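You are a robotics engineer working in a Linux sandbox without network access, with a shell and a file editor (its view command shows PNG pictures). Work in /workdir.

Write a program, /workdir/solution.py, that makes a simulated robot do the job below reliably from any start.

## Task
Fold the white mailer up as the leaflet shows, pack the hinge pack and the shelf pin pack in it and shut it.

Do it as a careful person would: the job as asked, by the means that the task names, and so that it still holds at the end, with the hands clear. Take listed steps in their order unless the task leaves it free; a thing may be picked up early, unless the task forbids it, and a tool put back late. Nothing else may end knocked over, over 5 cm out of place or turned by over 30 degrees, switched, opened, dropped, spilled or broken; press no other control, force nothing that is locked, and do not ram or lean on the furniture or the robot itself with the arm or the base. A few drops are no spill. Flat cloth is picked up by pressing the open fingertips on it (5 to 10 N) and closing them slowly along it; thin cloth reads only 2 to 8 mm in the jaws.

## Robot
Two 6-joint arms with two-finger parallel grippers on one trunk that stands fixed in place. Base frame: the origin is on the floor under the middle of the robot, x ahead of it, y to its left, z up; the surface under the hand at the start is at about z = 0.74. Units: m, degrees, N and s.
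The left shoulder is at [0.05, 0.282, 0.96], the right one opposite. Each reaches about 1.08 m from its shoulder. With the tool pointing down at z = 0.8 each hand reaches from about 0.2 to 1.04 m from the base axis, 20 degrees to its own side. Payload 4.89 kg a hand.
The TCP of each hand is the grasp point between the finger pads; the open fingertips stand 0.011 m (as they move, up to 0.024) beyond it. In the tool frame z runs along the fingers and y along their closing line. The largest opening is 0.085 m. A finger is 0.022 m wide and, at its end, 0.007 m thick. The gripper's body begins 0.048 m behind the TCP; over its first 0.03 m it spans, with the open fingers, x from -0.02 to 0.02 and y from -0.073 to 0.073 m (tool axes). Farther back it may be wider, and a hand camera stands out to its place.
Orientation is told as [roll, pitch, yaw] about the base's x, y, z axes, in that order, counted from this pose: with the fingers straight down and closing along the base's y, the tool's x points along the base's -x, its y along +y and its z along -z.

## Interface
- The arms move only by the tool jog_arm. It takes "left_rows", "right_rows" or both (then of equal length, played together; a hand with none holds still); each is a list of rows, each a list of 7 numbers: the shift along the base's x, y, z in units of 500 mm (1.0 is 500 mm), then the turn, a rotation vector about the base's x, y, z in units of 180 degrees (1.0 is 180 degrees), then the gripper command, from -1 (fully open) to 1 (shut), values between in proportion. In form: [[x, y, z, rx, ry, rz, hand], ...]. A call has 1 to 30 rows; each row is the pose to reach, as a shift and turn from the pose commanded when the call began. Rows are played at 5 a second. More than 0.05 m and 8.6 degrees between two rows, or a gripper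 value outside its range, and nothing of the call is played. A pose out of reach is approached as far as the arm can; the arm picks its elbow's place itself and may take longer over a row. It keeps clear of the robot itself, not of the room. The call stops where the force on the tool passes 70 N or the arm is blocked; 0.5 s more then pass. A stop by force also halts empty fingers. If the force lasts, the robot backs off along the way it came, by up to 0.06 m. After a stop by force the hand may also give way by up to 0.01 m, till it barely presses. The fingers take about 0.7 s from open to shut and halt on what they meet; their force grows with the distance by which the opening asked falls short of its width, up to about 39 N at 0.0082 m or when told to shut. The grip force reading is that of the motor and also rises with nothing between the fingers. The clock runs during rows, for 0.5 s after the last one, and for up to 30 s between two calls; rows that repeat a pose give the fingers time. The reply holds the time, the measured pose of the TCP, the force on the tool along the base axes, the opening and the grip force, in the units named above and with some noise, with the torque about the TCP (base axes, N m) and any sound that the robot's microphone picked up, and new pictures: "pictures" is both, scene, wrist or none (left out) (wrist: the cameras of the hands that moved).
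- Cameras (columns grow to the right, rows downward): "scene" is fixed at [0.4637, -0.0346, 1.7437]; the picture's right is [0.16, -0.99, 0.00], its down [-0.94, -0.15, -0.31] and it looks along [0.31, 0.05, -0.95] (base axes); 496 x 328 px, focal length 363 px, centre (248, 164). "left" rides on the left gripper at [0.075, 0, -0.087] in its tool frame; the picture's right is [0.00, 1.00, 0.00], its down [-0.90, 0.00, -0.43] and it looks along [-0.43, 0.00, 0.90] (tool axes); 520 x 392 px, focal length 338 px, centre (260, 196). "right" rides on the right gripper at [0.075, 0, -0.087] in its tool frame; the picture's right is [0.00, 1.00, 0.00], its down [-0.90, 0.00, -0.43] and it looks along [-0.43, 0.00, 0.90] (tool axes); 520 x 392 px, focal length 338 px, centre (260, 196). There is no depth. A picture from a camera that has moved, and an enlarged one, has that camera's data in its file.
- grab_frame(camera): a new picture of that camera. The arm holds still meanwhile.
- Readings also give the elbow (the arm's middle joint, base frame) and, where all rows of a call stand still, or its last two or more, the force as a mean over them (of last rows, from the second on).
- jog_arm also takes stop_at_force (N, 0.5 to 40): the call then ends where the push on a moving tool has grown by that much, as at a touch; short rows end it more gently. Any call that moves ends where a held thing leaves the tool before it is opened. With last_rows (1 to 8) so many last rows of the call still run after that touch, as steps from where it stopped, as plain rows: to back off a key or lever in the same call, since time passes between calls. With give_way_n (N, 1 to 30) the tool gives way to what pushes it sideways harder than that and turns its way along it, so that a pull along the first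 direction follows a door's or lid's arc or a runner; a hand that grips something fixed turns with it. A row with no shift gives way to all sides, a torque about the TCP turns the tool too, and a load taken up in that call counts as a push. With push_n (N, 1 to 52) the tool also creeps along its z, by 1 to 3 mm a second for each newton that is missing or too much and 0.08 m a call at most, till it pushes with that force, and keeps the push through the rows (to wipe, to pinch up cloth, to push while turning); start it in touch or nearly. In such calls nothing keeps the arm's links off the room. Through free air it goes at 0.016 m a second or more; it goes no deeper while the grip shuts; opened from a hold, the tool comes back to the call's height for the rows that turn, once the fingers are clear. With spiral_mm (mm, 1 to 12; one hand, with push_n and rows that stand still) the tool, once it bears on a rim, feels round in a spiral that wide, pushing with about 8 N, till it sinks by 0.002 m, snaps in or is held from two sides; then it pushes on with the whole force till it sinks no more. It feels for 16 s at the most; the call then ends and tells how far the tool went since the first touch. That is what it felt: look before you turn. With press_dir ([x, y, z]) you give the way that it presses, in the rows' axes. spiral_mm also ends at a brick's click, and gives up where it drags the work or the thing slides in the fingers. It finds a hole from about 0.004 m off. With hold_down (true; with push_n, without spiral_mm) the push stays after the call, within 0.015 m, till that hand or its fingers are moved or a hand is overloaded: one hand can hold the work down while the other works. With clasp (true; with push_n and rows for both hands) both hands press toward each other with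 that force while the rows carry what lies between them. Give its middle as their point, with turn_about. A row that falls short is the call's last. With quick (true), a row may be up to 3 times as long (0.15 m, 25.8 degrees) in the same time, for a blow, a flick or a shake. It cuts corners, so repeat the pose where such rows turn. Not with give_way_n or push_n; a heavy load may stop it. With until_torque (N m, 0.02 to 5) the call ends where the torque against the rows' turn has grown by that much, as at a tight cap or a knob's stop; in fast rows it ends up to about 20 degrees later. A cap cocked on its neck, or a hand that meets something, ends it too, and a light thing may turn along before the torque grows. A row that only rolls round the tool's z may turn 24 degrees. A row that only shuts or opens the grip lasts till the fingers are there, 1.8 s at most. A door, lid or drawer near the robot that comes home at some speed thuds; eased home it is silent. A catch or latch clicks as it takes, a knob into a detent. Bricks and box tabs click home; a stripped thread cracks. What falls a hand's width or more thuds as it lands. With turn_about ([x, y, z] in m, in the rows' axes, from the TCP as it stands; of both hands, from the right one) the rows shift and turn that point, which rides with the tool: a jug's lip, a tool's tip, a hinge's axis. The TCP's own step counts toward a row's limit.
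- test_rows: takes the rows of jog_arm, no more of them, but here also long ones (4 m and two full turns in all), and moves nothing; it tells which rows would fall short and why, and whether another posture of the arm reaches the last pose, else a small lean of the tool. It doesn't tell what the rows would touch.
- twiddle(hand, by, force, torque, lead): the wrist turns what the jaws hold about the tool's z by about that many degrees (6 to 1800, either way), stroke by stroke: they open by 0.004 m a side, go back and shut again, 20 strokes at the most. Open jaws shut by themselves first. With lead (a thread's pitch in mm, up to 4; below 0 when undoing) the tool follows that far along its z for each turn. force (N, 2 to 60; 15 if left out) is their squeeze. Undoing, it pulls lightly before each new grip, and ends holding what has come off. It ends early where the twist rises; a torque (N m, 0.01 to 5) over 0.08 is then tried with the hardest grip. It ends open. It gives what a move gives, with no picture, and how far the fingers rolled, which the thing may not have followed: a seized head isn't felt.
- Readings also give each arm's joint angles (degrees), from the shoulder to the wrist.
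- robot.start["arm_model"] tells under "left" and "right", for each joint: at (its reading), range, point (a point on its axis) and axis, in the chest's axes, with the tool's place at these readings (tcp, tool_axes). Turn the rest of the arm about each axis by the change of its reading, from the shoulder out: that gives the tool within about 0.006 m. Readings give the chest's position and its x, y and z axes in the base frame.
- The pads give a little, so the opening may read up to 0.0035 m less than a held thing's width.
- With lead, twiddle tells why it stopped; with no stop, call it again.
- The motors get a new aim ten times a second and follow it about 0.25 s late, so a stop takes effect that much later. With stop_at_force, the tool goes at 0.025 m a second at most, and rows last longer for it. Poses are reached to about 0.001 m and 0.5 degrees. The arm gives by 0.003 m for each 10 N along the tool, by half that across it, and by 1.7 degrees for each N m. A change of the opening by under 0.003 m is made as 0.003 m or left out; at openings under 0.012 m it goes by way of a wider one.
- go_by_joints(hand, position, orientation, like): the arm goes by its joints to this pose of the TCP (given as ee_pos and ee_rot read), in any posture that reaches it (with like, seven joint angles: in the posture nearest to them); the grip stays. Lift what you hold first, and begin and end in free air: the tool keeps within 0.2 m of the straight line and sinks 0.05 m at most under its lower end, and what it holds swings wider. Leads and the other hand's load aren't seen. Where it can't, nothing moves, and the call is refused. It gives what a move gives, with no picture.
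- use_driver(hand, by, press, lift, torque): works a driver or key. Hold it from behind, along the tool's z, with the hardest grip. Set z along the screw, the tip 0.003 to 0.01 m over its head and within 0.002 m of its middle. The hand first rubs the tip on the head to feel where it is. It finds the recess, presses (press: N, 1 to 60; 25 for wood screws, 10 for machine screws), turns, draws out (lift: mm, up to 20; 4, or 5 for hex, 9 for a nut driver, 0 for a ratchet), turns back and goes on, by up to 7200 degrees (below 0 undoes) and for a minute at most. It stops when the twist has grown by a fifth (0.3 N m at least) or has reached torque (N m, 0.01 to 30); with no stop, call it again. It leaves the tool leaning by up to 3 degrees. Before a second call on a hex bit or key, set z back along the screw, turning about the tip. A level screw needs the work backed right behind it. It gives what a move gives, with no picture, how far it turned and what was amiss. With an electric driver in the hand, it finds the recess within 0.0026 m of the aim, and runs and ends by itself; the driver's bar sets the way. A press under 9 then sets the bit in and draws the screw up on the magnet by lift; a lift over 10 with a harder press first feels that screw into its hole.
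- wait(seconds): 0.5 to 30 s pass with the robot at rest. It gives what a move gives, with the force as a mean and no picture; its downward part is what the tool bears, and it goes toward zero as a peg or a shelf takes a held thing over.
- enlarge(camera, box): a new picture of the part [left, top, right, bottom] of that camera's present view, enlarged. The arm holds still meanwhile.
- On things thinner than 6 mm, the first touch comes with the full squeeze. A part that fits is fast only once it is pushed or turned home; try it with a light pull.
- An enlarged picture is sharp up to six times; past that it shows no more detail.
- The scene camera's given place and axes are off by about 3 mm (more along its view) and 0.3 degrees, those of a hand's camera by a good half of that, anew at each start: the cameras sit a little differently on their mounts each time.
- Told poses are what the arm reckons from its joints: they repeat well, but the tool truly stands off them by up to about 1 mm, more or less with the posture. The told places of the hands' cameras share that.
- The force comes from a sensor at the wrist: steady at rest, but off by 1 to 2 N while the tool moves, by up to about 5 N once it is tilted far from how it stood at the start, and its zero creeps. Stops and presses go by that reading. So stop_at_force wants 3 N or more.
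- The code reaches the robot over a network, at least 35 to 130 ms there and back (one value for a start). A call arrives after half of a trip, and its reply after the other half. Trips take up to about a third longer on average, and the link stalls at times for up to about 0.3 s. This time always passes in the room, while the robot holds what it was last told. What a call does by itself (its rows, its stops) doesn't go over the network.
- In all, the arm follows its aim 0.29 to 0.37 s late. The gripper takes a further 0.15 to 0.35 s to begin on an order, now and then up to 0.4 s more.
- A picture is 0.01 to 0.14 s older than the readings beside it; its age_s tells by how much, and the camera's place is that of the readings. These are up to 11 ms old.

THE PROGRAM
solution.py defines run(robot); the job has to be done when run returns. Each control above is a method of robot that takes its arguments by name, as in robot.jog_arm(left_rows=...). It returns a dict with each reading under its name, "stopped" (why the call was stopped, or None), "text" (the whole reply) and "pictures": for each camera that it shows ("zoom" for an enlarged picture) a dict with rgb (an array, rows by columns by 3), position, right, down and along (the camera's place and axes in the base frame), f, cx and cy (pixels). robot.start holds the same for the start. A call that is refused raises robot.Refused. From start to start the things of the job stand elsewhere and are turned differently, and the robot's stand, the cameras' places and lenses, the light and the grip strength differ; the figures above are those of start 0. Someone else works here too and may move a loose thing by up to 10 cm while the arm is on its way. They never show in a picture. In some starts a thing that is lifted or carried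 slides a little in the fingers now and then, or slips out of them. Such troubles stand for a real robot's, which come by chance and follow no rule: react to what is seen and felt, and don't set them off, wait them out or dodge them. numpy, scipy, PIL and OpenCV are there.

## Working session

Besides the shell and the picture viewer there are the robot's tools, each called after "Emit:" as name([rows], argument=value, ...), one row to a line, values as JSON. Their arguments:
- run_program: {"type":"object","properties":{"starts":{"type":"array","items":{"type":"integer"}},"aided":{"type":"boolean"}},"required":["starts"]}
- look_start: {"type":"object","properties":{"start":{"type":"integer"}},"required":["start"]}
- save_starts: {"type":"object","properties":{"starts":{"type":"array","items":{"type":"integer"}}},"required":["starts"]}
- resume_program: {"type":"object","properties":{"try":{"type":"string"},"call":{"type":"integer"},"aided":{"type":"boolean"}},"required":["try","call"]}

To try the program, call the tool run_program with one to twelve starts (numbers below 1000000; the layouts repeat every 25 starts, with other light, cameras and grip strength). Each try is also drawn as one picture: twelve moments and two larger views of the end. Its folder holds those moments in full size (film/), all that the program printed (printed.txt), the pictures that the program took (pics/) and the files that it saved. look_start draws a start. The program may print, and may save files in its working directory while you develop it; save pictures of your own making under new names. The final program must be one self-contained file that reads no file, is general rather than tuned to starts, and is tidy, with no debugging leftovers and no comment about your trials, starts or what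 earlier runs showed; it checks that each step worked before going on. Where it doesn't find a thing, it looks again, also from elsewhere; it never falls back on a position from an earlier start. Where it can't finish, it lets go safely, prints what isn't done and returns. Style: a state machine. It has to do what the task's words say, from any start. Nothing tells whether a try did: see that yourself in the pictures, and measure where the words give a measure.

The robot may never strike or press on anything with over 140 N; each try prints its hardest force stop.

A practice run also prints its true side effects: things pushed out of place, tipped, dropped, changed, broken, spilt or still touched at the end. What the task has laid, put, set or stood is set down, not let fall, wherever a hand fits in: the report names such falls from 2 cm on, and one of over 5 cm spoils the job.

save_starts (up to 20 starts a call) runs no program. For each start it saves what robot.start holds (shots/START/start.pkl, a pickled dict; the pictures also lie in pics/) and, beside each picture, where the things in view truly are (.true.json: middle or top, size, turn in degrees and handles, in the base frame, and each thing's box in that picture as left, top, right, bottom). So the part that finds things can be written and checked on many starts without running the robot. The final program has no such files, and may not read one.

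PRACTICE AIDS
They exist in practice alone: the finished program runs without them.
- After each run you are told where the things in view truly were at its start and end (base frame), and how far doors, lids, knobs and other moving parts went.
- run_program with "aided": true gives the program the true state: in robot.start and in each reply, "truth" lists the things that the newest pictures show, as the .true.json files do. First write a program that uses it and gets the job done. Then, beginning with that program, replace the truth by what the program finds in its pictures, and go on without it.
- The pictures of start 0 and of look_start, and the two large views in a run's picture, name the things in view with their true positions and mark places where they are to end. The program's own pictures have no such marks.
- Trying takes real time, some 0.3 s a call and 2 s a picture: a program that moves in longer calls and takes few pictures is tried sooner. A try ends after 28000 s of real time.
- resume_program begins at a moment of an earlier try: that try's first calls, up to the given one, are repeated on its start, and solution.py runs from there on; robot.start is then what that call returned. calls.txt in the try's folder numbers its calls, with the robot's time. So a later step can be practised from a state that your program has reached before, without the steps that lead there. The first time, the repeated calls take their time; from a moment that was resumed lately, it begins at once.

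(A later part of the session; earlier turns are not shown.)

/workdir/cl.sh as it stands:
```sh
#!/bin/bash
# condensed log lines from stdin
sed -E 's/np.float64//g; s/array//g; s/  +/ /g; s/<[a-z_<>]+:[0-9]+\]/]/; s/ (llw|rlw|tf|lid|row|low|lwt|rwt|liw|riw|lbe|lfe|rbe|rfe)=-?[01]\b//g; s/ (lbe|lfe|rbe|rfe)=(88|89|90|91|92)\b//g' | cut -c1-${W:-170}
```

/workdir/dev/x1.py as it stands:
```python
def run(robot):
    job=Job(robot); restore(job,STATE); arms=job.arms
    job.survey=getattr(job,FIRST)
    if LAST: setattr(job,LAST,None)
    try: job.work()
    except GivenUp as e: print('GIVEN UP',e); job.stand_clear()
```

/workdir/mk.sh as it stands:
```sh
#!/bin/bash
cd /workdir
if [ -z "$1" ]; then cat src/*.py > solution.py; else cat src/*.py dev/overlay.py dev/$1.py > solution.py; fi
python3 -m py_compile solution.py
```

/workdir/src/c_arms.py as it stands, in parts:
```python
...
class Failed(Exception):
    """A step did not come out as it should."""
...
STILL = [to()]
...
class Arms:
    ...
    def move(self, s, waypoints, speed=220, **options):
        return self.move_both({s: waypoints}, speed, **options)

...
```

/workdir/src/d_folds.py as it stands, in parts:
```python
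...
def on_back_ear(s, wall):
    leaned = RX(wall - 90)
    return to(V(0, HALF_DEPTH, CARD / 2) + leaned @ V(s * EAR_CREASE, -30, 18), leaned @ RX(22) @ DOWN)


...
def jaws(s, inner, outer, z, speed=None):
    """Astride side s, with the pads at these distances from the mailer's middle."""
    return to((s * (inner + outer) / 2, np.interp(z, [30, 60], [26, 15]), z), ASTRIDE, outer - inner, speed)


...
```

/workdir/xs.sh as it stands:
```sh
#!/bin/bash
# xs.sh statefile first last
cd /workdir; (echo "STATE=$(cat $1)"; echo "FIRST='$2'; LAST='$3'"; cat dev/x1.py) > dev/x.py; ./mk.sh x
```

```bash
sleep 240; cat /tmp/bash_jobs.1000/5412ffaa09fa/stdout | tail -n +10; cat /tmp/bash_jobs.1000/5412ffaa09fa/stderr; top -bn1 | head -12
```

```text
043_start19 [41, 42] 0.92 [0.  0.5 0.1] ['right wall top=90/83', 'right inner wall=90/96']
043_start19 [45, 46] 0.95 [-0.6 -0.1  0.1] ['right wall top=90/83', 'right inner wall=90/96']
043_start19 [49, 50] 0.93 [-0.3  0.1  0.1] ['right wall top=90/83', 'right inner wall=90/96']
043_start19 [51, 52] 0.93 [-0.2 -0.3  0.4] ['right wall top=90/83', 'right inner wall=90/96']
043_start19 [53, 54] 0.95 [-0.3 -0.  -0.3] ['right wall top=90/82', 'right inner wall=90/97']
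043_start19 [55, 56] 0.96 [-0.1  0.8 -0.1] ['right wall top=90/82', 'right inner wall=90/97']
043_start19 [57, 58] 0.94 [-1.2  2.1  0.2] ['right wall top=90/82', 'right inner wall=90/97']
043_start21 [38, 39] 0.92 [1.2 0.3 0. ] ['right wall top=90/84']
043_start21 [42, 43] 0.95 [ 1.3 -0.1  0. ] ['right wall top=90/84']
043_start21 [46, 47] 0.94 [1.1 0.1 0. ] ['right wall top=90/84']
043_start21 [48, 49] 0.94 [ 0.5 -0.2  0.2] ['right wall top=90/84']
043_start21 [50, 51] 0.92 [ 0.1  0.  -0.1] ['right wall top=90/83']
043_start21 [52, 53] 0.95 [-0.1 -0.1 -0.4] ['right wall top=90/83']
043_start21 [54, 55] 0.89 [-0.4  2.2  0.2] ['right wall top=90/83']
043_start37 [32, 33] 0.91 [ 0.4 -1.1 -0.2] ['right lid wing=0/21']
043_start37 [34, 35] 0.93 [ 0.8 -1.5 -0.6] ['right lid wing=0/20']
043_start37 [36, 37] 0.93 [ 1.1 -1.2 -0.4] ['right lid wing=0/20']
043_start37 [38, 39] 0.91 [ 1.2 -1.5 -0.6] ['right lid wing=0/20']
043_start37 [40, 41] 0.84 [ 0.  -1.5 -0.3] ['right lid wing=0/97']
043_start37 [44, 45] 0.87 [ 0.8 -1.4 -0.3] ['right lid wing=0/97']
043_start37 [48, 49] 0.86 [ 0.8 -1.6  0.1] ['right lid wing=0/98']
043_start37 [61, 62] 0.84 [ 0.8 -1.2  0.1] ['right lid wing=0/98']
043_start37 [74, 75] 0.86 [ 1.1 -1.5  0. ] ['right lid wing=0/98']
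043_start37 [87, 88] 0.82 [ 1.  -1.7  0.2] ['right lid wing=0/98']
043_start37 [100, 101] 0.81 [ 1.1 -2.3  0.3] ['right lid wing=0/98']
043_start4 [49, 50] 0.91 [-0.9  0.6  0.3] ['right lid wing=0/7']
043_start4 [53, 54] 0.95 [-0.7  1.   0.1] ['right lid wing=0/7']
043_start4 [57, 58] 0.95 [-0.7  0.8  0.1] ['right lid wing=0/7']
043_start9 [33, 34] 0.91 [-1.3 -0.3  0.1] ['right wall top=90/83']
043_start9 [37, 38] 0.95 [-0.2 -0.4  0.1] ['right wall top=90/83']
043_start9 [54, 55] 0.95 [-0.5 -0.6  0.1] ['right wall top=90/83']
043_start9 [58, 59] 0.85 [-1.2 -0.4  0.3] []
046_start14 [38, 39] None
046_start14 [40, 41] None
046_start14 [42, 43] None
046_start14 [44, 45] None
046_start14 [46, 47] None
046_start14 [48, 49] None
046_start14 [50, 51] None
046_start14 [52, 53] None
046_start14 [54, 55] None
046_start14 [56, 57] None
046_start14 [58, 59] None
046_start14 [60, 61] None
046_start14 [62, 63] None
046_start14 [64, 65] None
046_start14 [66, 67] None
046_start14 [68, 69] None
046_start14 [70, 71] None
046_start14 [72, 73] None
046_start14 [74, 75] None
046_start14 [76, 77] None
046_start14 [78, 79] None
046_start14 [80, 81] None
046_start14 [82, 83] None
046_start14 [84, 85] None
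046_start14 [86, 87] None
046_start14 [88, 89] None
046_start18 [46, 47] 0.92 [-0.2  2.7  0.2] []
046_start37 [36, 37] 0.90 [ 0.8 -0.1 -0. ] ['right lid wing=0/6']
046_start37 [40, 41] 0.94 [ 0.8 -0.2 -0.1] ['right lid wing=0/6']
046_start37 [44, 45] 0.92 [-0.2  0.3 -0.1] ['right lid wing=0/6']
046_start9 [33, 34] 0.91 [-1.2  0.4  0.6] ['right wall top=90/83', 'right inner wall=90/96']
046_start9 [37, 38] 0.95 [0.1 0.2 0.6] ['right wall top=90/83', 'right inner wall=90/96']
046_start9 [39, 40] 0.94 [-0.4 -0.   0.7] ['right wall top=90/83', 'right inner wall=90/96']
046_start9 [43, 44] None
046_start9 [45, 46] None
046_start9 [47, 48] 0.94 [-0.4  0.2  0.2] ['right wall top=90/83', 'right inner wall=90/96']
046_start9 [49, 50] None
046_start9 [51, 52] None
046_start9 [53, 54] None
046_start9 [55, 56] None
046_start9 [57, 58] None
046_start9 [59, 60] None
046_start9 [61, 62] None
046_start9 [63, 64] None
046_start9 [65, 66] None
046_start9 [67, 68] None
046_start9 [69, 70] None
046_start9 [71, 72] None
046_start9 [73, 74] None
046_start9 [75, 76] None
046_start9 [77, 78] None
046_start9 [79, 80] None
046_start9 [81, 82] None
046_start9 [83, 84] 0.94 [-0.6  0.3  0.2] ['right wall top=90/83', 'right inner wall=90/96']
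046_start9 [85, 86] None
046_start9 [87, 88] None
046_start9 [89, 90] None
046_start9 [91, 92] None
046_start9 [93, 94] None
046_start9 [95, 96] None
046_start9 [97, 98] None
046_start9 [99, 100] None
046_start9 [101, 102] None
052_start14 [3, 4] 0.87 [ 0.6 -0.1  0.2] ['left front ear=0/-11', 'right front ear=0/-11']
052_start14 [5, 6] 0.92 [ 0.3  0.2 -0. ] ['left front ear=0/-11']
195

real	9m17.336s
user	18m2.044s
sys	0m3.722s
top - 17:06:29 up  6:03,  0 users,  load average: 0.28, 2.04, 1.65
Tasks: 81 total, 1 running, 79 sleep, 0 d-sleep, 0 stopped, 1 zombie
%Cpu(s):  2.2 us,  2.2 sy,  0.0 ni, 88.9 id,  2.2 wa,  0.0 hi,  0.0 si,  4.4 st 
MiB Mem :   3984.7 total,   3839.1 free,    236.2 used,     66.7 buff/cache     
MiB Swap:      0.0 total,      0.0 free,      0.0 used.   3748.5 avail Mem 

  PID USER      PR  NI    VIRT    RES    SHR S  %CPU  %MEM     TIME+ COMMAND
    1 root      10 -10   66112  13612   9928 S   0.0   0.3   1:00.94 process_a+
    2 root      20   0       0      0      0 S   0.0   0.0   0:00.00 kthreadd
    3 root      20   0       0      0      0 S   0.0   0.0   0:00.00 pool_work+
    4 root       0 -20       0      0      0 I   0.0   0.0   0:00.00 kworker/R+
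    5 root       0 -20       0      0      0 I   0.0   0.0   0:00.00 kworker/R+
```

```bash
cd /workdir && sed -n '155,157p' runs/055_start14/calls.txt; ./xs.sh runs/055_start14/state046.txt side_walls pack; cat >> dev/x.py <<'E'
_draw=draw_back_wall_up; N=[0,0]
def draw_back_wall_up(arms,s,wall):
    N[0]+=1
    _draw(arms,s,wall)
    if N[0]==1: arms.move(s,[on_back_ear(s,80)]+STILL,12)
_lock=lock_side
def lock_side(arms,s,sprung):
    if s==-1 and not N[1]:
        N[1]=1
        arms.move(s, [jaws(s, 60, 103, 33), jaws(s, 64, 102, 22),jaws(s, 84, 101, 24, 15)], 25)
        arms.move(s, [jaws(s, 57, 125, 40), jaws(s, 57, 125, 110)], 35)
        raise Failed('sabotage')
    _lock(arms,s,sprung)
E
./mk.sh x
```

```text
155 297.7 s jog_arm
156 297.8 s grab_frame
157 297.8 s grab_frame
```

Emit:
resume_program(try="055_start14", call=156, aided=true)

```text
start 14: the program ran to its end; ended at 608 s after 129 calls; force stops 0; side effects: none; picture: runs/058_start14/film.png
truly, at the start (base frame, m): white mailer middle [0.871, 0.059, 0.741], turned 116.0 degrees; hinge pack middle [0.863, 0.273, 0.749], turned 118.0 degrees; white mailer inside top [0.868, 0.057, 0.743], turned 116.0 degrees; shelf pin pack middle [0.832, -0.308, 0.749], turned 62.0 degrees; white mailer right inner wall middle [0.79, 0.223, 0.741], turned to 0.0 degrees (shut 90.0, open 0.0); white mailer right wall top middle [0.802, 0.197, 0.741], turned to -0.0 degrees (shut 90.0, open 0.0); white mailer right back ear middle [0.751, 0.13, 0.741], turned to 0.0 degrees (shut 90.0, open 0.0); white mailer right outer wall middle [0.816, 0.171, 0.741], turned to -0.0 degrees (shut 90.0, open 0.0); white mailer tuck flap middle [0.668, -0.042, 0.741], turned to -0.0 degrees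 (shut 90.0, open 0.0); white mailer right lid wing middle [0.685, 0.085, 0.741], turned to 0.0 degrees (shut 90.0, open 0.0); white mailer right front ear middle [0.888, 0.198, 0.741], turned to -0.0 degrees (shut 90.0, open 0.0); white mailer left lid wing middle [0.779, -0.105, 0.741], turned to 0.0 degrees (shut 90.0, open 0.0); white mailer lid middle [0.733, -0.01, 0.741], turned to -0.0 degrees (shut 90.0, open 0.0); white mailer back wall middle [0.801, 0.024, 0.741], turned to -0.0 degrees (shut 90.0, open 0.0)
truly, at the end (base frame, m): white mailer middle [0.71, 0.003, 0.741], turned -89.0 degrees; hinge pack middle [0.711, 0.385, 0.749], turned 180.0 degrees; white mailer inside top [0.714, 0.004, 0.743], turned -89.0 degrees; shelf pin pack middle [0.708, -0.385, 0.749], turned 0.0 degrees; white mailer left inner wall middle [0.708, 0.119, 0.803], turned to 91.3 degrees (shut 90.0, open 0.0); white mailer left wall top middle [0.707, 0.138, 0.785], turned to 2.6 degrees (shut 90.0, open 0.0)
truly, parts that move: white mailer right inner wall turns from 90 (shut) to 0 (open) degrees: 0 at the start, 0 to 120.9 on the way, 104.8 at the end; white mailer right wall top turns from 90 (shut) to 0 (open) degrees: -0 at the start, -0 to 80.4 on the way, 74.2 at the end; white mailer right back ear turns from 90 (shut) to 0 (open) degrees: 0 at the start, -1.1 to 162.3 on the way, 89.5 at the end; white mailer right outer wall turns from 90 (shut) to 0 (open) degrees: -0 at the start, -0 to 90.7 on the way, 89.7 at the end; white mailer tuck flap turns from 90 (shut) to 0 (open) degrees: -0 at the start, -1 to -0 on the way, -0.7 at the end; white mailer right lid wing turns from 90 (shut) to 0 (open) degrees: 0 at the start, 0 to 0.4 on the way, 0.3 at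 the end; white mailer right front ear turns from 90 (shut) to 0 (open) degrees: -0 at the start, -23.4 to 162 on the way, 89.5 at the end; white mailer left lid wing turns from 90 (shut) to 0 (open) degrees: 0 at the start, 0 to 0.9 on the way, 0.6 at the end
In "side_walls", the right tab did not click home.
In "side_walls", the right tab did not click home.
In "side_walls", sabotage.
In "side_walls", the left tab did not click home.
GIVEN UP folding the side walls did not succeed in 4 tries
```

```bash
cd /workdir && cat runs/058_start14/log.txt | W=150 ./cl.sh | grep -v "raise_hands\|raise_side\|let_go" | sed -E 's/ F [-0-9.]+,[-0-9.]+,/ F/g' | head -75
```

```text
LOOK [1, 2] 0.96/543 err [ 0.6 -0.1 -0.2] guess [ 0.4 -0.2 -0.2] lfe=95/91 
BEGIN folding the side walls call 3
[4 302s draw_back_wall_up:830] r:95.0,30.1,29.5 F0.9 w25.7 g0 | bw=69 fw=85 @-0,-1,1 y-90
[5 305s pinch:822] r:95.0,30.1,29.3 F1.1 w2.7 g39 | bw=69 fw=85 @-1,1,1 y-91
[6 308s draw_back_wall_up:832] r:95.3,21.9,20.5 F1.8 w2.7 g39 | bw=89 fw=85 @-2,3,2 y-93
[7 309s draw_back_wall_up:1623] r:94.9,24.7,25.0 F1.7 w2.7 g39 | bw=79 fw=85 rbe=87 @-3,3,1 y-93
[8 313s take_ears:838] l:-95.1,9.1,11.7 F-1.5 w25.7 g0 | fw=85 rbe=87 @-3,3,1 y-93
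[9 315s pinch:822] l:-95.8,8.7,11.2 F-1.4 w3.2 g40 | fw=86 @-1,3,2 y-92
[10 319s leave_side:915] r:154.5,-5.2,120.0 F0.2 w0.0 g36 | bw=79 fw=86 @1,5,2 y-91
[18 335s lock_side:891] r:81.8,25.4,24.8 F8.1 w38.3 g1 | fw=86 rbe=95 riw=78 row=90 rwt=69 @-2,11,2 y-88
[19 338s lock_side:895] r:93.4,25.2,25.2 F0.8 w9.7 g21 | fw=86 riw=112 row=90 rwt=68 @-1,11,3 y-88
[20 341s lock_side:897] r:92.6,26.1,21.0 F9.0 w9.7 g21 | fw=86 riw=114 row=90 rwt=65 @-2,11,2 y-88
[21 343s lock_side:898] r:93.2,25.7,18.8 F4.7 w20.5 g0 | fw=86 lbe=93 riw=112 row=90 rwt=61 @-2,10,2 y-88
[22 344s lock_side:899] r:93.0,25.4,23.9 F-0.4 w26.7 g1 | fw=86 riw=107 row=89 rwt=60 @-1,10,4 y-88
[23 347s lock_side:891] r:81.9,25.9,24.7 F8.1 w37.5 g1 | fw=86 riw=93 row=90 rwt=55 @-2,9,2 y-89
[24 351s lock_side:894] r:82.0,25.7,24.2 F11.3 w37.5 g2 | fw=86 riw=92 row=90 rwt=56 @-2,9,2 y-89 tilt1
[25 354s lock_side:895] r:93.2,26.1,25.2 F-0.3 w9.2 g21 | fw=86 riw=119 row=90 rwt=61 @-2,9,3 y-89
[26 356s lock_side:897] r:93.0,26.4,20.4 F7.8 w9.2 g21 | fw=86 riw=118 row=90 rwt=62 @-2,9,2 y-89
[27 358s lock_side:898] r:93.3,25.4,19.0 F6.0 w20.5 g0 | fw=86 riw=113 row=90 rwt=60 @-2,9,2 y-89
[28 360s lock_side:899] r:93.0,25.2,24.1 F-0.6 w26.5 g0 | fw=86 riw=108 row=89 rwt=59 @-1,9,4 y-89
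[29 362s lock_side:891] r:81.7,25.6,24.8 F7.5 w38.1 g0 | fw=86 riw=93 row=90 rwt=54 @-1,9,2 y-89
[30 367s lock_side:894] r:81.8,25.3,24.2 F11.0 w38.1 g0 | fw=86 riw=93 row=90 rwt=55 @-2,9,2 y-89 tilt1
[31 369s lock_side:895] r:93.4,25.7,25.1 F-0.3 w9.2 g31 | fw=86 riw=120 row=90 rwt=60 @-2,8,3 y-90
[32 372s lock_side:897] r:92.8,26.1,23.1 F10.9 w9.2 g32 | fw=86 riw=118 row=90 rwt=61 @-2,8,2 y-90
[33 374s lock_side:898] r:93.1,25.6,19.4 F5.4 w20.0 g0 | fw=86 riw=113 row=90 rwt=60 @-2,9,2 y-89
[34 375s lock_side:899] r:93.2,26.0,24.2 F-0.7 w26.5 g1 | fw=86 riw=109 row=89 rwt=58 @-1,9,4 y-89
[35 379s lock_side:902] r:89.4,15.4,110.0 F0.0 w67.5 g0 | fw=86 rbe=86 riw=71 row=52 rwt=39 @-1,8,3 y-90
PRINT In "side_walls", the right tab did not click home.
LOOK [3, 4] 0.95/533 err [ 0.8 -0.1 0. ] guess [-8.4 -1.1 -0.2] bw=81/79 lfe=96/91 row=49/52 rwt=49/39 riw=63/71 
BEGIN folding the side walls call 40
[41 392s take_ears:838] l:-95.3,8.7,11.8 F-1.0 w25.9 g0 | bw=79 fw=85 rbe=86 @-0,-1,1 y-90
[42 395s pinch:822] l:-95.5,9.2,12.4 F-1.2 w2.7 g40 | bw=79 fw=85 rbe=86 @-0,-1,2 y-90
[43 397s catch_side:882] r:122.0,17.6,74.7 F0.6 w69.9 g0 | rbe=86 riw=71 row=52 rwt=39 @-0,-1,2 y-90
[44 400s catch_side:883] r:82.6,19.1,47.1 F0.3 w52.4 g2 | rbe=87 riw=85 row=80 rwt=37 @-0,-2,2 y-90
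[45 403s leave_side:915] l:-155.1,-20.7,106.7 F-1.7 w0.0 g36 | bw=79 fw=85 rbe=87 riw=85 row=80 rwt=37 @-0,-3,2 y-90
[46 406s draw_back_wall_up:830] l:-94.8,24.8,24.0 F-0.6 w25.9 g0 | rbe=87 riw=84 row=80 rwt=37 @-0,-3,2 y-90
[47 408s pinch:822] l:-94.7,24.9,23.6 F-0.8 w2.7 g39 | rbe=87 riw=84 row=80 rwt=38 @-0,-3,2 y-90
[48 410s draw_back_wall_up:832] l:-94.8,21.2,19.7 F0.3 w2.7 g40 | riw=83 row=79 rwt=39 @-0,-4,2 y-90
[49 413s lock_side:891] r:83.7,25.7,25.0 F1.1 w38.1 g0 | bw=88 riw=100 row=90 rwt=47 @1,-1,2 y-89 STOP stopped in row 6 (right hand): the h
[50 414s lock_side:891] r:83.8,25.9,25.0 F7.7 w38.1 g1 | bw=88 riw=100 row=90 rwt=48 @-0,-1,1 y-89
[51 418s lock_side:894] r:84.2,25.5,20.3 F3.7 w38.3 g2 | bw=88 rbe=96 rfe=93 riw=94 row=91 rwt=56 @-1,-2,2 y-89
[52 420s lock_side:895] r:95.2,26.0,24.8 F-3.2 w9.7 g20 | riw=121 row=90 rwt=58 @1,-2,4 y-89 tilt1
[53 423s lock_side:897] r:95.0,26.3,19.7 F5.7 w9.7 g21 | riw=112 row=90 rwt=68 @-0,-2,2 y-89
[54 425s lock_side:898] r:94.9,25.6,18.8 F4.9 w20.5 g0 | riw=104 row=90 rwt=68 @-0,-2,2 y-89
[55 427s lock_side:899] r:94.9,26.4,25.0 F0.4 w26.7 g0 | riw=108 row=89 rwt=57 @1,-1,1 y-89
[56 429s lock_side:891] r:84.0,25.9,24.6 F8.7 w37.5 g1 | bw=88 riw=98 row=90 rwt=50 @-0,-1,1 y-88
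[57 433s lock_side:894] r:84.5,25.2,19.8 F1.6 w37.5 g2 | bw=88 rbe=98 rfe=94 riw=88 row=91 rwt=64 @-1,-1,1 y-89
[58 436s lock_side:895] r:95.2,26.5,25.0 F-3.6 w9.7 g18 | riw=120 row=90 rwt=59 @1,-2,5 y-89 tilt1
[59 438s lock_side:897] r:95.2,26.5,18.8 F3.7 w9.7 g18 | riw=109 row=90 rwt=71 @-0,-2,2 y-89
[60 440s lock_side:898] r:95.1,26.1,18.5 F3.6 w19.7 g0 | riw=108 row=90 rwt=71 @-0,-2,2 y-89
[61 442s lock_side:899] r:95.4,25.7,24.7 F0.0 w25.7 g0 | riw=109 row=90 rwt=70 @-0,-2,2 y-89
[62 444s lock_side:891] r:83.2,25.7,24.7 F7.7 w38.9 g1 | bw=88 riw=95 row=90 rwt=52 @-0,-2,2 y-89
[63 448s lock_side:894] r:84.0,25.4,19.8 F2.0 w38.1 g0 | bw=88 rbe=96 rfe=93 riw=85 row=91 rwt=67 @-1,-2,1 y-89
[64 451s lock_side:895] r:95.1,25.8,25.4 F-3.5 w9.2 g19 | riw=118 row=90 rwt=62 @-0,-4,4 y-90 tilt1
[65 454s lock_side:897] r:94.8,26.1,19.8 F4.1 w9.7 g20 | riw=106 row=90 rwt=74 @-0,-3,2 y-90
[66 455s lock_side:898] r:94.6,25.6,18.3 F4.1 w20.5 g0 | riw=105 row=90 rwt=74 @-0,-3,2 y-90
[67 457s lock_side:899] r:95.1,26.4,24.5 F-0.1 w26.5 g0 | riw=106 row=90 rwt=72 @-0,-3,2 y-90
[68 460s lock_side:902] r:91.5,14.3,109.9 F-0.1 w68.0 g0 | riw=107 row=90 rwt=72 @-0,-3,1 y-90
PRINT In "side_walls", the right tab did not click home.
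LOOK [5, 6] 0.94/511 err [0.7 0.9 0.2] guess [ 2.8 -0.1 0. ] lfe=96/90 row=87/90 rwt=48/71 riw=68/107 
BEGIN folding the side walls call 73
[74 473s take_ears:838] l:-94.6,9.0,12.0 F-1.4 w25.7 g0 | bw=88 fw=84 riw=107 rwt=71 @1,-1,1 y-90
[75 475s pinch:822] l:-94.8,8.9,12.1 F-1.8 w2.7 g40 | bw=88 fw=84 riw=108 rwt=71 @-0,-1,2 y-90
[76 478s catch_side:882] r:121.7,18.1,75.0 F0.7 w69.9 g0 | riw=108 row=90 rwt=71 @-0,-1,2 y-90
[77 481s catch_side:883] r:82.5,19.7,47.2 F0.5 w52.9 g0 | riw=108 row=90 rwt=71 @-0,-1,2 y-90
[78 484s leave_side:915] l:-155.2,-22.3,107.3 F-1.3 w0.0 g36 | bw=88 fw=84 riw=108 row=90 rwt=71 @-0,-1,1 y-90
[79 486s draw_back_wall_up:830] l:-94.7,21.9,19.9 F-0.3 w25.9 g0 | riw=108 row=90 rwt=71 @-0,-1,1 y-90
[80 488s pinch:822] l:-94.7,21.9,20.5 F-1.3 w2.7 g40 | riw=108 row=90 rwt=71 @-0,-1,1 y-90
[81 490s draw_back_wall_up:832] l:-95.0,21.0,20.2 F1.1 w2.7 g40 | riw=108 row=90 rwt=71 @-0,-1,2 y-90
[82 492s lock_side:891] r:82.9,26.4,24.8 F6.7 w38.1 g1 | bw=88 riw=93 row=90 rwt=53 @-0,-1,1 y-90
[83 496s lock_side:894] r:82.8,26.2,24.4 F11.5 w38.1 g2 | bw=88 riw=93 row=90 rwt=54 @-0,-1,1 y-90
[84 498s lock_side:895] r:94.9,26.6,25.5 F-2.1 w9.2 g16 | riw=119 row=90 rwt=61 @-0,-1,3 y-90 tilt1
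[85 501s lock_side:897] r:95.0,27.1,18.8 F3.3 w9.7 g17 | riw=100 row=90 rwt=80 @-0,-2,2 y-90 HEARD click
[86 503s lock_side:898] r:94.9,26.2,17.6 F2.5 w19.7 g0 | riw=100 row=90 rwt=79 @-0,-1,1 y-90
[87 504s lock_side:899] r:93.9,26.0,24.9 F0.2 w26.5 g0 | riw=100 row=90 rwt=79 @-0,-1,2 y-90
```

```bash
cd /workdir && cat runs/058_start14/log.txt | W=190 ./cl.sh | grep -v "raise_hands\|raise_side\|let_go" | sed -E 's/ F [-0-9.]+,[-0-9.]+,/ F/g; s/ (riw|row|rwt)=[0-9]+//g' | tail -n +76 | cut -c1-140 | head -24
```

```text
[88 507s take_side_wall:907] r:94.9,15.3,25.3 F0.9 w9.7 g45 | @-0,-1,2 y-90
[89 510s leave_side:915] l:-154.8,-8.7,115.0 F-2.2 w0.0 g36 | bw=88 fw=88 @-0,-2,2 y-90
[97 527s lock_side:1628] l:-92.0,26.2,23.9 F1.2 w18.9 g10 | liw=86 low=89 lwt=82 @-1,-1,1 y-90
[98 531s lock_side:1629] l:-90.5,15.6,109.4 F-1.7 w68.3 g0 | liw=42 low=50 lwt=52 @-1,-2,2 y-90
PRINT In "side_walls", sabotage.
LOOK [7, 8] 0.95/538 err [-0.6 0.3 0.4] guess [ 1.7 -0.1 0.2] bw=88/88 fw=90/89/90/77/102 low=51/51 lwt=28/52 liw=67/42 
BEGIN folding the side walls call 103
[104 544s side_walls:1386] r:94.5,-39.3,99.8 F0.7 w25.9 g0 | bw=89 fw=89 liw=42 @0,1,1 y-90
[105 548s take_side_wall:907] r:95.5,15.5,24.0 F0.2 w9.7 g45 | bw=89 fw=89 @0,1,1 y-89
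[106 550s catch_side:882] l:-122.4,17.6,75.1 F-2.1 w70.5 g0 | liw=42 low=50 lwt=52 @-1,1,2 y-89
[107 555s catch_side:883] l:-83.1,19.3,46.9 F-1.8 w55.1 g10 | liw=92 low=77 lwt=26 @-2,1,6 y-89 tilt2
[108 556s lock_side:891] l:-84.5,21.9,37.2 F26.3 w52.4 g44 | liw=114 low=78 lwt=8 @0,2,2 y-90
[109 561s lock_side:894] l:-81.6,22.0,31.7 F21.2 w52.4 g42 | lbe=99 lfe=99 liw=149 low=86 lwt=-28 @0,2,2 y-90
[110 563s lock_side:895] l:-88.6,21.0,32.0 F5.6 w52.4 g42 r:89.9,15.8,25.2 F0.8 w9.7 g45 | liw=146 low=85 lwt=-24 @-6,1,2 y-90
[111 566s lock_side:898] l:-88.7,20.8,32.3 F5.4 w52.4 g42 r:90.0,16.1,25.3 F0.8 w9.7 g45 | liw=143 low=84 lwt=-21 @-6,2,2 y-89
[112 567s lock_side:899] l:-88.9,20.8,32.3 F7.4 w52.4 g42 r:89.9,16.0,25.3 F0.8 w9.7 g44 | liw=142 low=84 lwt=-21 @-6,2,2 y-89
[113 569s lock_side:891] l:-82.6,22.9,31.8 F16.8 w52.4 g41 | liw=143 low=84 lwt=-21 @0,3,2 y-90
[114 573s lock_side:894] l:-81.9,22.7,31.0 F19.6 w52.1 g41 | liw=151 low=86 lwt=-30 @0,3,2 y-90
[115 576s lock_side:895] l:-88.7,20.8,31.7 F3.7 w52.1 g41 r:89.5,16.0,25.5 F1.1 w9.7 g45 | liw=149 low=86 lwt=-28 @-6,2,2 y-89
[116 578s lock_side:898] l:-88.9,20.8,31.8 F3.8 w52.4 g41 r:89.5,15.8,25.4 F0.5 w9.7 g45 | liw=146 low=85 lwt=-24 @-6,2,2 y-90 tilt1
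[117 579s lock_side:899] l:-89.1,20.9,31.8 F5.3 w52.4 g41 r:89.4,15.8,25.3 F0.7 w9.7 g45 | liw=145 low=85 lwt=-23 @-6,2,2 y-90
[118 581s lock_side:891] l:-82.5,22.7,31.3 F14.7 w52.4 g41 | liw=145 low=85 lwt=-23 @0,3,2 y-90
[119 585s lock_side:894] l:-81.7,22.7,30.4 F18.0 w52.1 g40 | liw=153 low=87 lwt=-32 @0,3,2 y-90
[120 588s lock_side:895] l:-88.4,20.8,31.2 F3.6 w52.1 g40 r:89.0,15.9,25.7 F1.2 w9.2 g44 | liw=150 low=86 lwt=-29 @-7,2,2 y-89 tilt1
```

```bash
cd /workdir && ls && wc -l src/*.py && cat mk.sh && cat src/d_folds.py
```

```text
__pycache__
cl.sh
dev
geo.py
lg.sh
mk.sh
mont.py
pics
rect.py
rect2.py
runs
shots
sm.sh
solution.py
src
start0
tab.py
xs.sh
  156 src/a_geo.py
  347 src/b_vision.py
  208 src/c_arms.py
  274 src/d_folds.py
  543 src/e_job.py
 1528 total
#!/bin/bash
cd /workdir
if [ -z "$1" ]; then cat src/*.py > solution.py; else cat src/*.py dev/overlay.py dev/$1.py > solution.py; fi
python3 -m py_compile solution.py
# ---------------------------------------------------------------- the folds, in the mailer's frame
# Card springs back by two fifths of a fold, so each crease is bent well past its right angle and held there.

def behind_lid(angle, slant):
    """The right hand behind the lid, while that is still in line with the back wall."""
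    axes = leaning(np.interp(angle, [25, 60, 120], [56, 45, 30]), np.interp(angle, [25, 70], [slant, 0]), 12)
    c, s = cos_sin(angle)
    radius, u = np.interp(angle, [115, 145], [175, 140]), np.interp(angle, [115, 145], [70, 45])
    return pushing(V(u, HALF_DEPTH + radius * c, CARD / 2 + radius * s), V(0, -s, c), axes, V(1, 0, 0), 19)


def fold_back_wall(arms, angle):
    """Pressing on the overhanging front rocks the lid up, so that a finger can get under it."""
    slant = np.interp(arms.origin[0], [700, 770], [0, -10])
    holding, rocking = leaning(65, -97, -7), leaning(35, -125)
    if angle < 12:
        axes = behind_lid(14, slant)[1]
        low, on_card = bulk(axes) + 3, CARD + bulk(rocking)
        arms.move_both({-1: [to((-25, -92, 60), rocking, 0), to((-25, -92, on_card + 3))],
                        1: [to((150, 60, 170), axes, 0), to((110, 228, 80)), to((110, 228, low))]})
        arms.move(-1, [to((-25, -92, on_card - 8))] + STILL, 20)
        arms.move(1, [to((70, 228, low))], 200)
        arms.move(-1, [to((-25, -92, on_card + 6), speed=60), to((-15, -70, 40)), to((0, -24, 40), holding)])
    else:
        tip, axes, *_ = behind_lid(angle - 10, slant)
        arms.move_both({-1: [to((0, -24, 40), holding, 0)],
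                        1: [to((200, tip[1], 220), axes, 0), to((170, *tip[1:])), to(tip)]})
    arms.hold_down(-1, 0, -24, holding)
    arms.move(1, [behind_lid(a, slant) for a in (20, 30, 45, 60, 75, 90, 105, 120, 130, 140, 146) if a > angle], 150)
    arms.wait(6)
    back = [behind_lid(a, slant) for a in (130, 115, 100, 85, 72)]
    arms.move(1, back + [to(back[-1][0] + (70, 0, 20))], 200)
    arms.lift_off(-1, (0, 0, 15))


BENT_BACK = -13     # the front ears, once the front wall has been bent far enough to stand by itself


def behind_front_wall(angle, first_tilt):
    axes = leaning(np.interp(angle, [30, 60, 110], [first_tilt, 38, 24]),
                   np.interp(angle, [30, 60, 110], [-135, -145, -180]))
    c, s = cos_sin(angle)
    up_the_wall = V(0, -c, s)
    point = V(-26, -HALF_DEPTH, CARD / 2) + up_the_wall * np.interp(angle, [60, 120, 160], [38, 42, 32])
    return pushing(point, V(0, s, c), axes, up_the_wall, 10)


def fold_front_wall(arms, angle):
    """The front wall overhangs the table, so the left hand lifts it from below; near the trunk it leans less."""
    tilt = np.interp(arms.origin[0], [575, 615], [42, 48])
    holding = RY(28) @ DOWN
    start = max(0, angle - 12)
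    tip, axes, *_ = behind_front_wall(start, tilt)
    tip = tip - (0, 0, 4)
    arms.move_both({-1: [to((-45, -130, 70), axes, 0)], 1: [to((70, 5, 150), holding, 0), to((40, 15, 60))]})
    arms.hold_down(1, 30, 20, holding)
    arms.move(-1, [to((tip[0] - 8, -130, tip[2])), to(tip, speed=100)], 150)
    way = [a for a in (0, 15, 30, 45, 60, 75, 90, 105, 120, *range(127, 163, 5)) if a >= start]
    arms.move(-1, [behind_front_wall(a, tilt) for a in way], 70)
    arms.wait(6)
    back = [behind_front_wall(a, tilt) for a in (145, 130, 115, 100, 85, 70)]
    arms.move(-1, back + [to(back[-1][0] + (0, -5, 35))], 100)
    arms.lift_off(1, (10, 0, 20))


def take_front_wall(arms, s, angle, height, place):
    """Hand s holds the front wall upright and slides the mailer to a place. The other hand gets ready."""
    top, there = (-HALF_DEPTH - radius * cos_sin(angle)[0] for radius in (45, height))
    axes, ready = leaning(20, 90 - 90 * s, 90 * s), to((-170 * s, -20, 150), RY(-45 * s) @ DOWN, 0)
    arms.move_both({s: [to((60 * s, top, 110), axes, 32), to((45 * s, top, 70))], -s: [ready]})
    if arms.move(s, [to((30 * s, there, height))], stop_at_force=15):
        raise Failed('the fingers did not get astride the front wall')
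    holding = V(30 * s, -HALF_DEPTH, height)
    arms.move(s, [to(opening=0)] + STILL * 2 + [to(holding)] + STILL, 100)
    if not 1.5 < arms.opening(s) < 5.5:
        raise Failed('the front wall is not between the fingers')
    arms.work_at(place.origin(), place.yaw)
    arms.move_both({s: [to(holding, axes), to(holding - (0, 0, 1.5))] + STILL, -s: [ready]}, 100)


def leave_front_wall(arms, s):
    tip = arms.pose(s)[0]
    arms.move(s, [to(tip + (0, 0, 1.5)), to(opening=30), to(), to(tip + (20 * s, 0, 55)),
                  to(tip + (80 * s, 0, 85), opening=0)], 200)


def behind_ear(s, end, angle, wall_lean):
    """end is -1 for the front ear, 1 for the back one; its wall leans outward by wall_lean."""
    wall = RX(-end * wall_lean)
    c, sn = cos_sin(angle)
    point = V(s * EAR_CREASE, end * HALF_DEPTH, CARD / 2) + wall @ V(34 * s * c, -34 * end * sn, 16)
    return pushing(point, wall @ V(-s * sn, -end * c, 0), RY(45 * s) @ DOWN)


def fold_ear(arms, s, end, wall_lean):
    start = -12 if end > 0 else BENT_BACK - 15
    tip, axes, *_ = behind_ear(s, end, start, wall_lean)
    arms.move(s, [to((185 * s, 0, 90), axes, 0), to((185 * s, 10 * end, 30)), to((185 * s, *tip[1:])), to(tip)], 200)
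    arms.move(s, [behind_ear(s, end, angle, wall_lean) for angle in range(-15, 166, 15) if angle > start], 100)
    arms.wait(2)
    back = [behind_ear(s, end, angle, wall_lean) for angle in (145, 125, 105, 85)]
    arms.move(s, back + [to(back[-1][0] + (40 * s, 0, 5)), to((185 * s, 0, 60))], 120)


def on_back_ear(s, wall):
    leaned = RX(wall - 90)
    return to(V(0, HALF_DEPTH, CARD / 2) + leaned @ V(s * EAR_CREASE, -30, 18), leaned @ RX(22) @ DOWN)


def pinch(arms, s, what):
    arms.move(s, [to(opening=0)] + STILL * 3)
    if not 1.5 < arms.opening(s) < 5.5:
        raise Failed(f'{what} is not between the fingers')


def draw_back_wall_up(arms, s, wall):
    """Hand s holds the back wall upright by its ear: a side wall's top fits only between upright walls."""
    tip, axes, *_ = on_back_ear(s, wall)
    arms.move(s, [to((130 * s, -20, 110), axes, 26), to(tip + (0, -12, 50)), to(tip, speed=80)] + STILL, 200)
    pinch(arms, s, 'the back ear')
    arms.move(s, [on_back_ear(s, angle) for angle in np.linspace(wall, 89.5, 4)] + STILL, 12)


def take_ears(arms, s):
    """Hand s grips both ears of its side, which keeps the front and back wall as they stand."""
    u = EAR_CREASE * s
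    arms.move(s, [to((140 * s, -30, 100), RX(30) @ DOWN, 26), to((u, -25, 80)), to((u, 9, 12), speed=80)] + STILL, 200)
    pinch(arms, s, 'the pair of ears')


ASTRIDE = RX(48) @ DOWN     # astride a side wall, leaning clear of the lid


def behind_outer_wall(s, angle):
    c, sn = cos_sin(angle)
    outward = V(s * c, 0, sn)
    return pushing(V(s * HALF_WIDTH, -5, CARD / 2) + 92 * outward, V(-s * sn, 0, c),
                   RY(s * np.interp(angle, [20, 100], [48, 25])) @ DOWN, outward, 19)


def behind_inner_wall(s, angle):
    c, sn = cos_sin(angle)
    point = V(s * (HALF_WIDTH - 4 * angle / 90 - 39 * sn), angle / 4 - 5, 54.4 + 39 * c)
    axes = RY(s * np.interp(angle, [10, 70], [25, 0])) @ RX(np.interp(angle, [10, 80], [0, 48])) @ DOWN
    return pushing(point, V(-s * c, 0, -sn), axes)


def jaws(s, inner, outer, z, speed=None):
    """Astride side s, with the pads at these distances from the mailer's middle."""
    return to((s * (inner + outer) / 2, np.interp(z, [30, 60], [26, 15]), z), ASTRIDE, outer - inner, speed)


def raise_side(arms, s):
    """The other hand rocks the mailer so that hand s gets under its side, which it lifts and bends over the ears."""
    arms.follow(-s)
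    tip, axes, _ = arms.pose(-s)
    pivot, rock = V(-100 * s, 0, 0), RY(-11 * s)
    arms.move_both({-s: [to(pivot + rock @ (tip + (0, 0, 2) - pivot), rock @ axes)],
                    s: [to((200 * s, -5, 110), RY(48 * s) @ DOWN, 0), to((240 * s, -5, 60)), to((240 * s, -5, 14))]}, 200)
    arms.move(s, [to((188 * s, -5, 14))], 200)
    arms.move_both({-s: [to(tip, axes)], s: [behind_outer_wall(s, 25)]}, 60)
    arms.move(s, [behind_outer_wall(s, angle) for angle in (40, 55, 70, 85, 100)], 100)
    arms.move(s, [behind_inner_wall(s, angle) for angle in (20, 35, 50, 65, 80)], 60)
    inner, _, z = arms.pose(s)[0] * (s, 1, 1)
    arms.move(s, [jaws(s, inner, inner + 52, z)] + STILL, 14)
    arms.move(s, [jaws(s, inner, inner + 52, 47)], 40)


def catch_side(arms, s):
    """Gets astride a side that has sprung back: the lower finger sets it upright, the higher one comes down inside."""
    arms.move(s, [to((150 * s, -5, 110), RY(30 * s) @ ASTRIDE, 70), to((122 * s, 18, 75))])
    arms.move(s, [to((118 * s, 20, 55)), to((76 * s, 20, 55)), jaws(s, 57, 109, 47)], 40)


def lock_side(arms, s, sprung):
    """Squeezes the inner wall lightly against the outer one and pushes it down until its tab clicks into the slot."""
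    u = EAR_CREASE * s
    for attempt in range(3):
        clicks = arms.clicks
        arms.move(s, [jaws(s, 60, 103, 33), jaws(s, 64, 102, 22)], 25)
        if sprung or attempt:
            # The palm bends the wall's top flat.
            arms.move(s, [jaws(s, 64, 102, 3)] + STILL * 8 + [jaws(s, 64, 102, 20)], 20)
        arms.move(s, [jaws(s, 84, 101, 24, 15), to((u, 26, 26), opening=5, speed=10)] + STILL * 3)
        if arms.opening(s) < 11:
            arms.move(s, [to((u, 26, 3))] + STILL * 2 + [to((u, 26, 17), speed=40)], 20)
        arms.move(s, [to(opening=20)] + STILL * 2)
        arms.move(s, [to((u, 26, 25), opening=26)], 40)
        if arms.clicks > clicks:
            return
    arms.move(s, [jaws(s, 57, 125, 40), jaws(s, 57, 125, 110)], 35)
    raise Failed(f'the {SIDES[s]} tab did not click home')


def take_side_wall(arms, s):
    arms.move(s, [to((EAR_CREASE * s, 15, 25)), to(opening=0)] + STILL * 3, 100)
    if not 6 < arms.opening(s) < 12:
        raise Failed(f'the {SIDES[s]} wall is not between the fingers')


def leave_side(arms, s):
    arms.follow(s)
    tip = arms.pose(s)[0]
    arms.move(s, [to(opening=26), to(), to(tip + (0, -30, 60)), to(tip + (60 * s, -30, 95), opening=0)], 200)


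def behind_wing(s, angle, lid):
    """The lid gives way to the push, and the finger follows it."""
    c, sn = cos_sin(angle)
    leaned = RX(lid + 10 * c * np.clip(angle / 20, 0, 1))
    point = LID_CREASE + leaned @ V(s * (WING_CREASE + 33 * c), -33 * sn, 52)
    return pushing(point, leaned @ V(-s * sn, -c, 0), RY(50 * s) @ RX(np.interp(angle, [90, 165], [0, 12])) @ DOWN)


def fold_wing(arms, s, lid):
    tip, axes, *_ = behind_wing(s, -15, lid)
    arms.move(s, [to((175 * s, 0, 115), axes, 0), to((175 * s, *tip[1:])), to(tip)], 200)
    arms.move(s, [behind_wing(s, angle, lid) for angle in range(0, 166, 15)], 100)
    arms.wait(5)
    back = [behind_wing(s, angle, lid) for angle in (145, 125, 105, 85)]
    arms.move(s, back + [to(back[-1][0] + (50 * s, 0, 5))], 100)


def on_tuck_flap(lid, flap):
    turned = RX(lid + flap)
    return to(LID_CREASE + RX(lid) @ V(-40, 0, LID_DEPTH) + turned @ V(0, 0, 24), turned @ RY(-22) @ RZ(-90) @ DOWN)


def fold_tuck_flap(arms, lid, flap):
    """The left hand grips the flap and turns it; the lid is leaned back meanwhile to leave the hand room."""
    tip, axes, *_ = on_tuck_flap(lid, flap)
    arms.move(-1, [to((-150, 0, 230), axes, 40), to(tip - 55 * axes[:, 2]), to(tip, speed=100)], 200)
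    pinch(arms, -1, 'the tuck flap')
    way = (0, 15), (0, 30), (-3, 45), (-8, 60), (-15, 75), (-22, 90), (-30, 105), (-38, 118)
    arms.move(-1, [on_tuck_flap(*angles) for angles in way if angles[1] > flap], 100)
    arms.wait(4)
    way = (-25, 100), (-10, 85), (5, 72), (12, 66), (5, 66)
    arms.move(-1, [on_tuck_flap(*angles) for angles in way] + [to(opening=30), to()], 100)
    tip, axes, _ = arms.pose(-1)
    arms.move(-1, [to(tip - 45 * axes[:, 2])], 200)


def over_tuck_crease(lid, flap, down_the_flap=30, tilt=0):
    """The open fingers astride the tuck flap's crease: one tip on the flap, the other on the lid."""
    closing, flap_back, lid_back = (RX(angle)[:, 1] for angle in (tilt, lid + flap, lid))
    front = LID_CREASE + RX(lid) @ V(0, 0, LID_DEPTH) + RX(lid + flap) @ V(0, CARD / 2, down_the_flap)
    front[2] += max(0, 6.5 * flap_back @ closing) / max(flap_back[2], 0.3)
    opening = min(46, ((LID_CREASE - front) @ lid_back + CARD / 2) / (closing @ lid_back))
    return to(front + closing * opening / 2, RX(tilt) @ RZ(-90) @ DOWN, opening)


def on_lid(lid, from_crease=20, opening=40):
    """The rear one of the open fingers on the lid."""
    return to(LID_CREASE + RX(lid) @ V(0, CARD / 2, LID_DEPTH - from_crease) - (0, opening / 2, 0),
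              RZ(-90) @ DOWN, opening)


def shut_lid(arms, lid):
    """The left hand brings the lid down and steers the flap inside the front wall; the right one backs the box."""
    backing = RZ(23) @ RY(55) @ RZ(179) @ DOWN
    round_the_side = [to((190, -20, 150), RY(20) @ DOWN, 0), to((190, 60, 110), RY(30) @ RZ(-90) @ DOWN),
                      to((160, 86, 80), backing), to((30, 80, 30))]
    arms.move(1, round_the_side + [to((30, HALF_DEPTH + bulk(backing, V(0, 1, 0)), 30), speed=60)])
    way = [step for step in ((-10, 55), (0, 65), (10, 72), (20, 75), (30, 75), (40, 75)) if step[0] > lid - 22]
    way = [over_tuck_crease(*step, tilt=np.interp(step[0], [-10, 20], [10, 0])) for step in way + [(50, 76)]]
    arms.move(-1, [to((-30, -20, 235), way[0][1], 46), to(way[0][0] + (0, 0, 25))], 200)
    arms.move(-1, way + STILL, 60)
    arms.move(-1, [over_tuck_crease(*step) for step in ((50, 92, 29, 8), (50, 113, 28, 16), (58, 115, 27, 22))] + STILL, 25)
    arms.move(-1, [over_tuck_crease(*step) for step in ((64, 114, 25, 25), (71, 107, 23, 25))] + STILL, 25)
    arms.move(-1, [on_lid(73, 25)] + [on_lid(angle) for angle in (80, 86, 90, 93)] + STILL * 5, 25)
    arms.move(-1, [to(arms.pose(-1)[0] + (0, 0, 25), speed=25), to((-60, -60, 200))])
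    arms.move(1, round_the_side[::-1])
```

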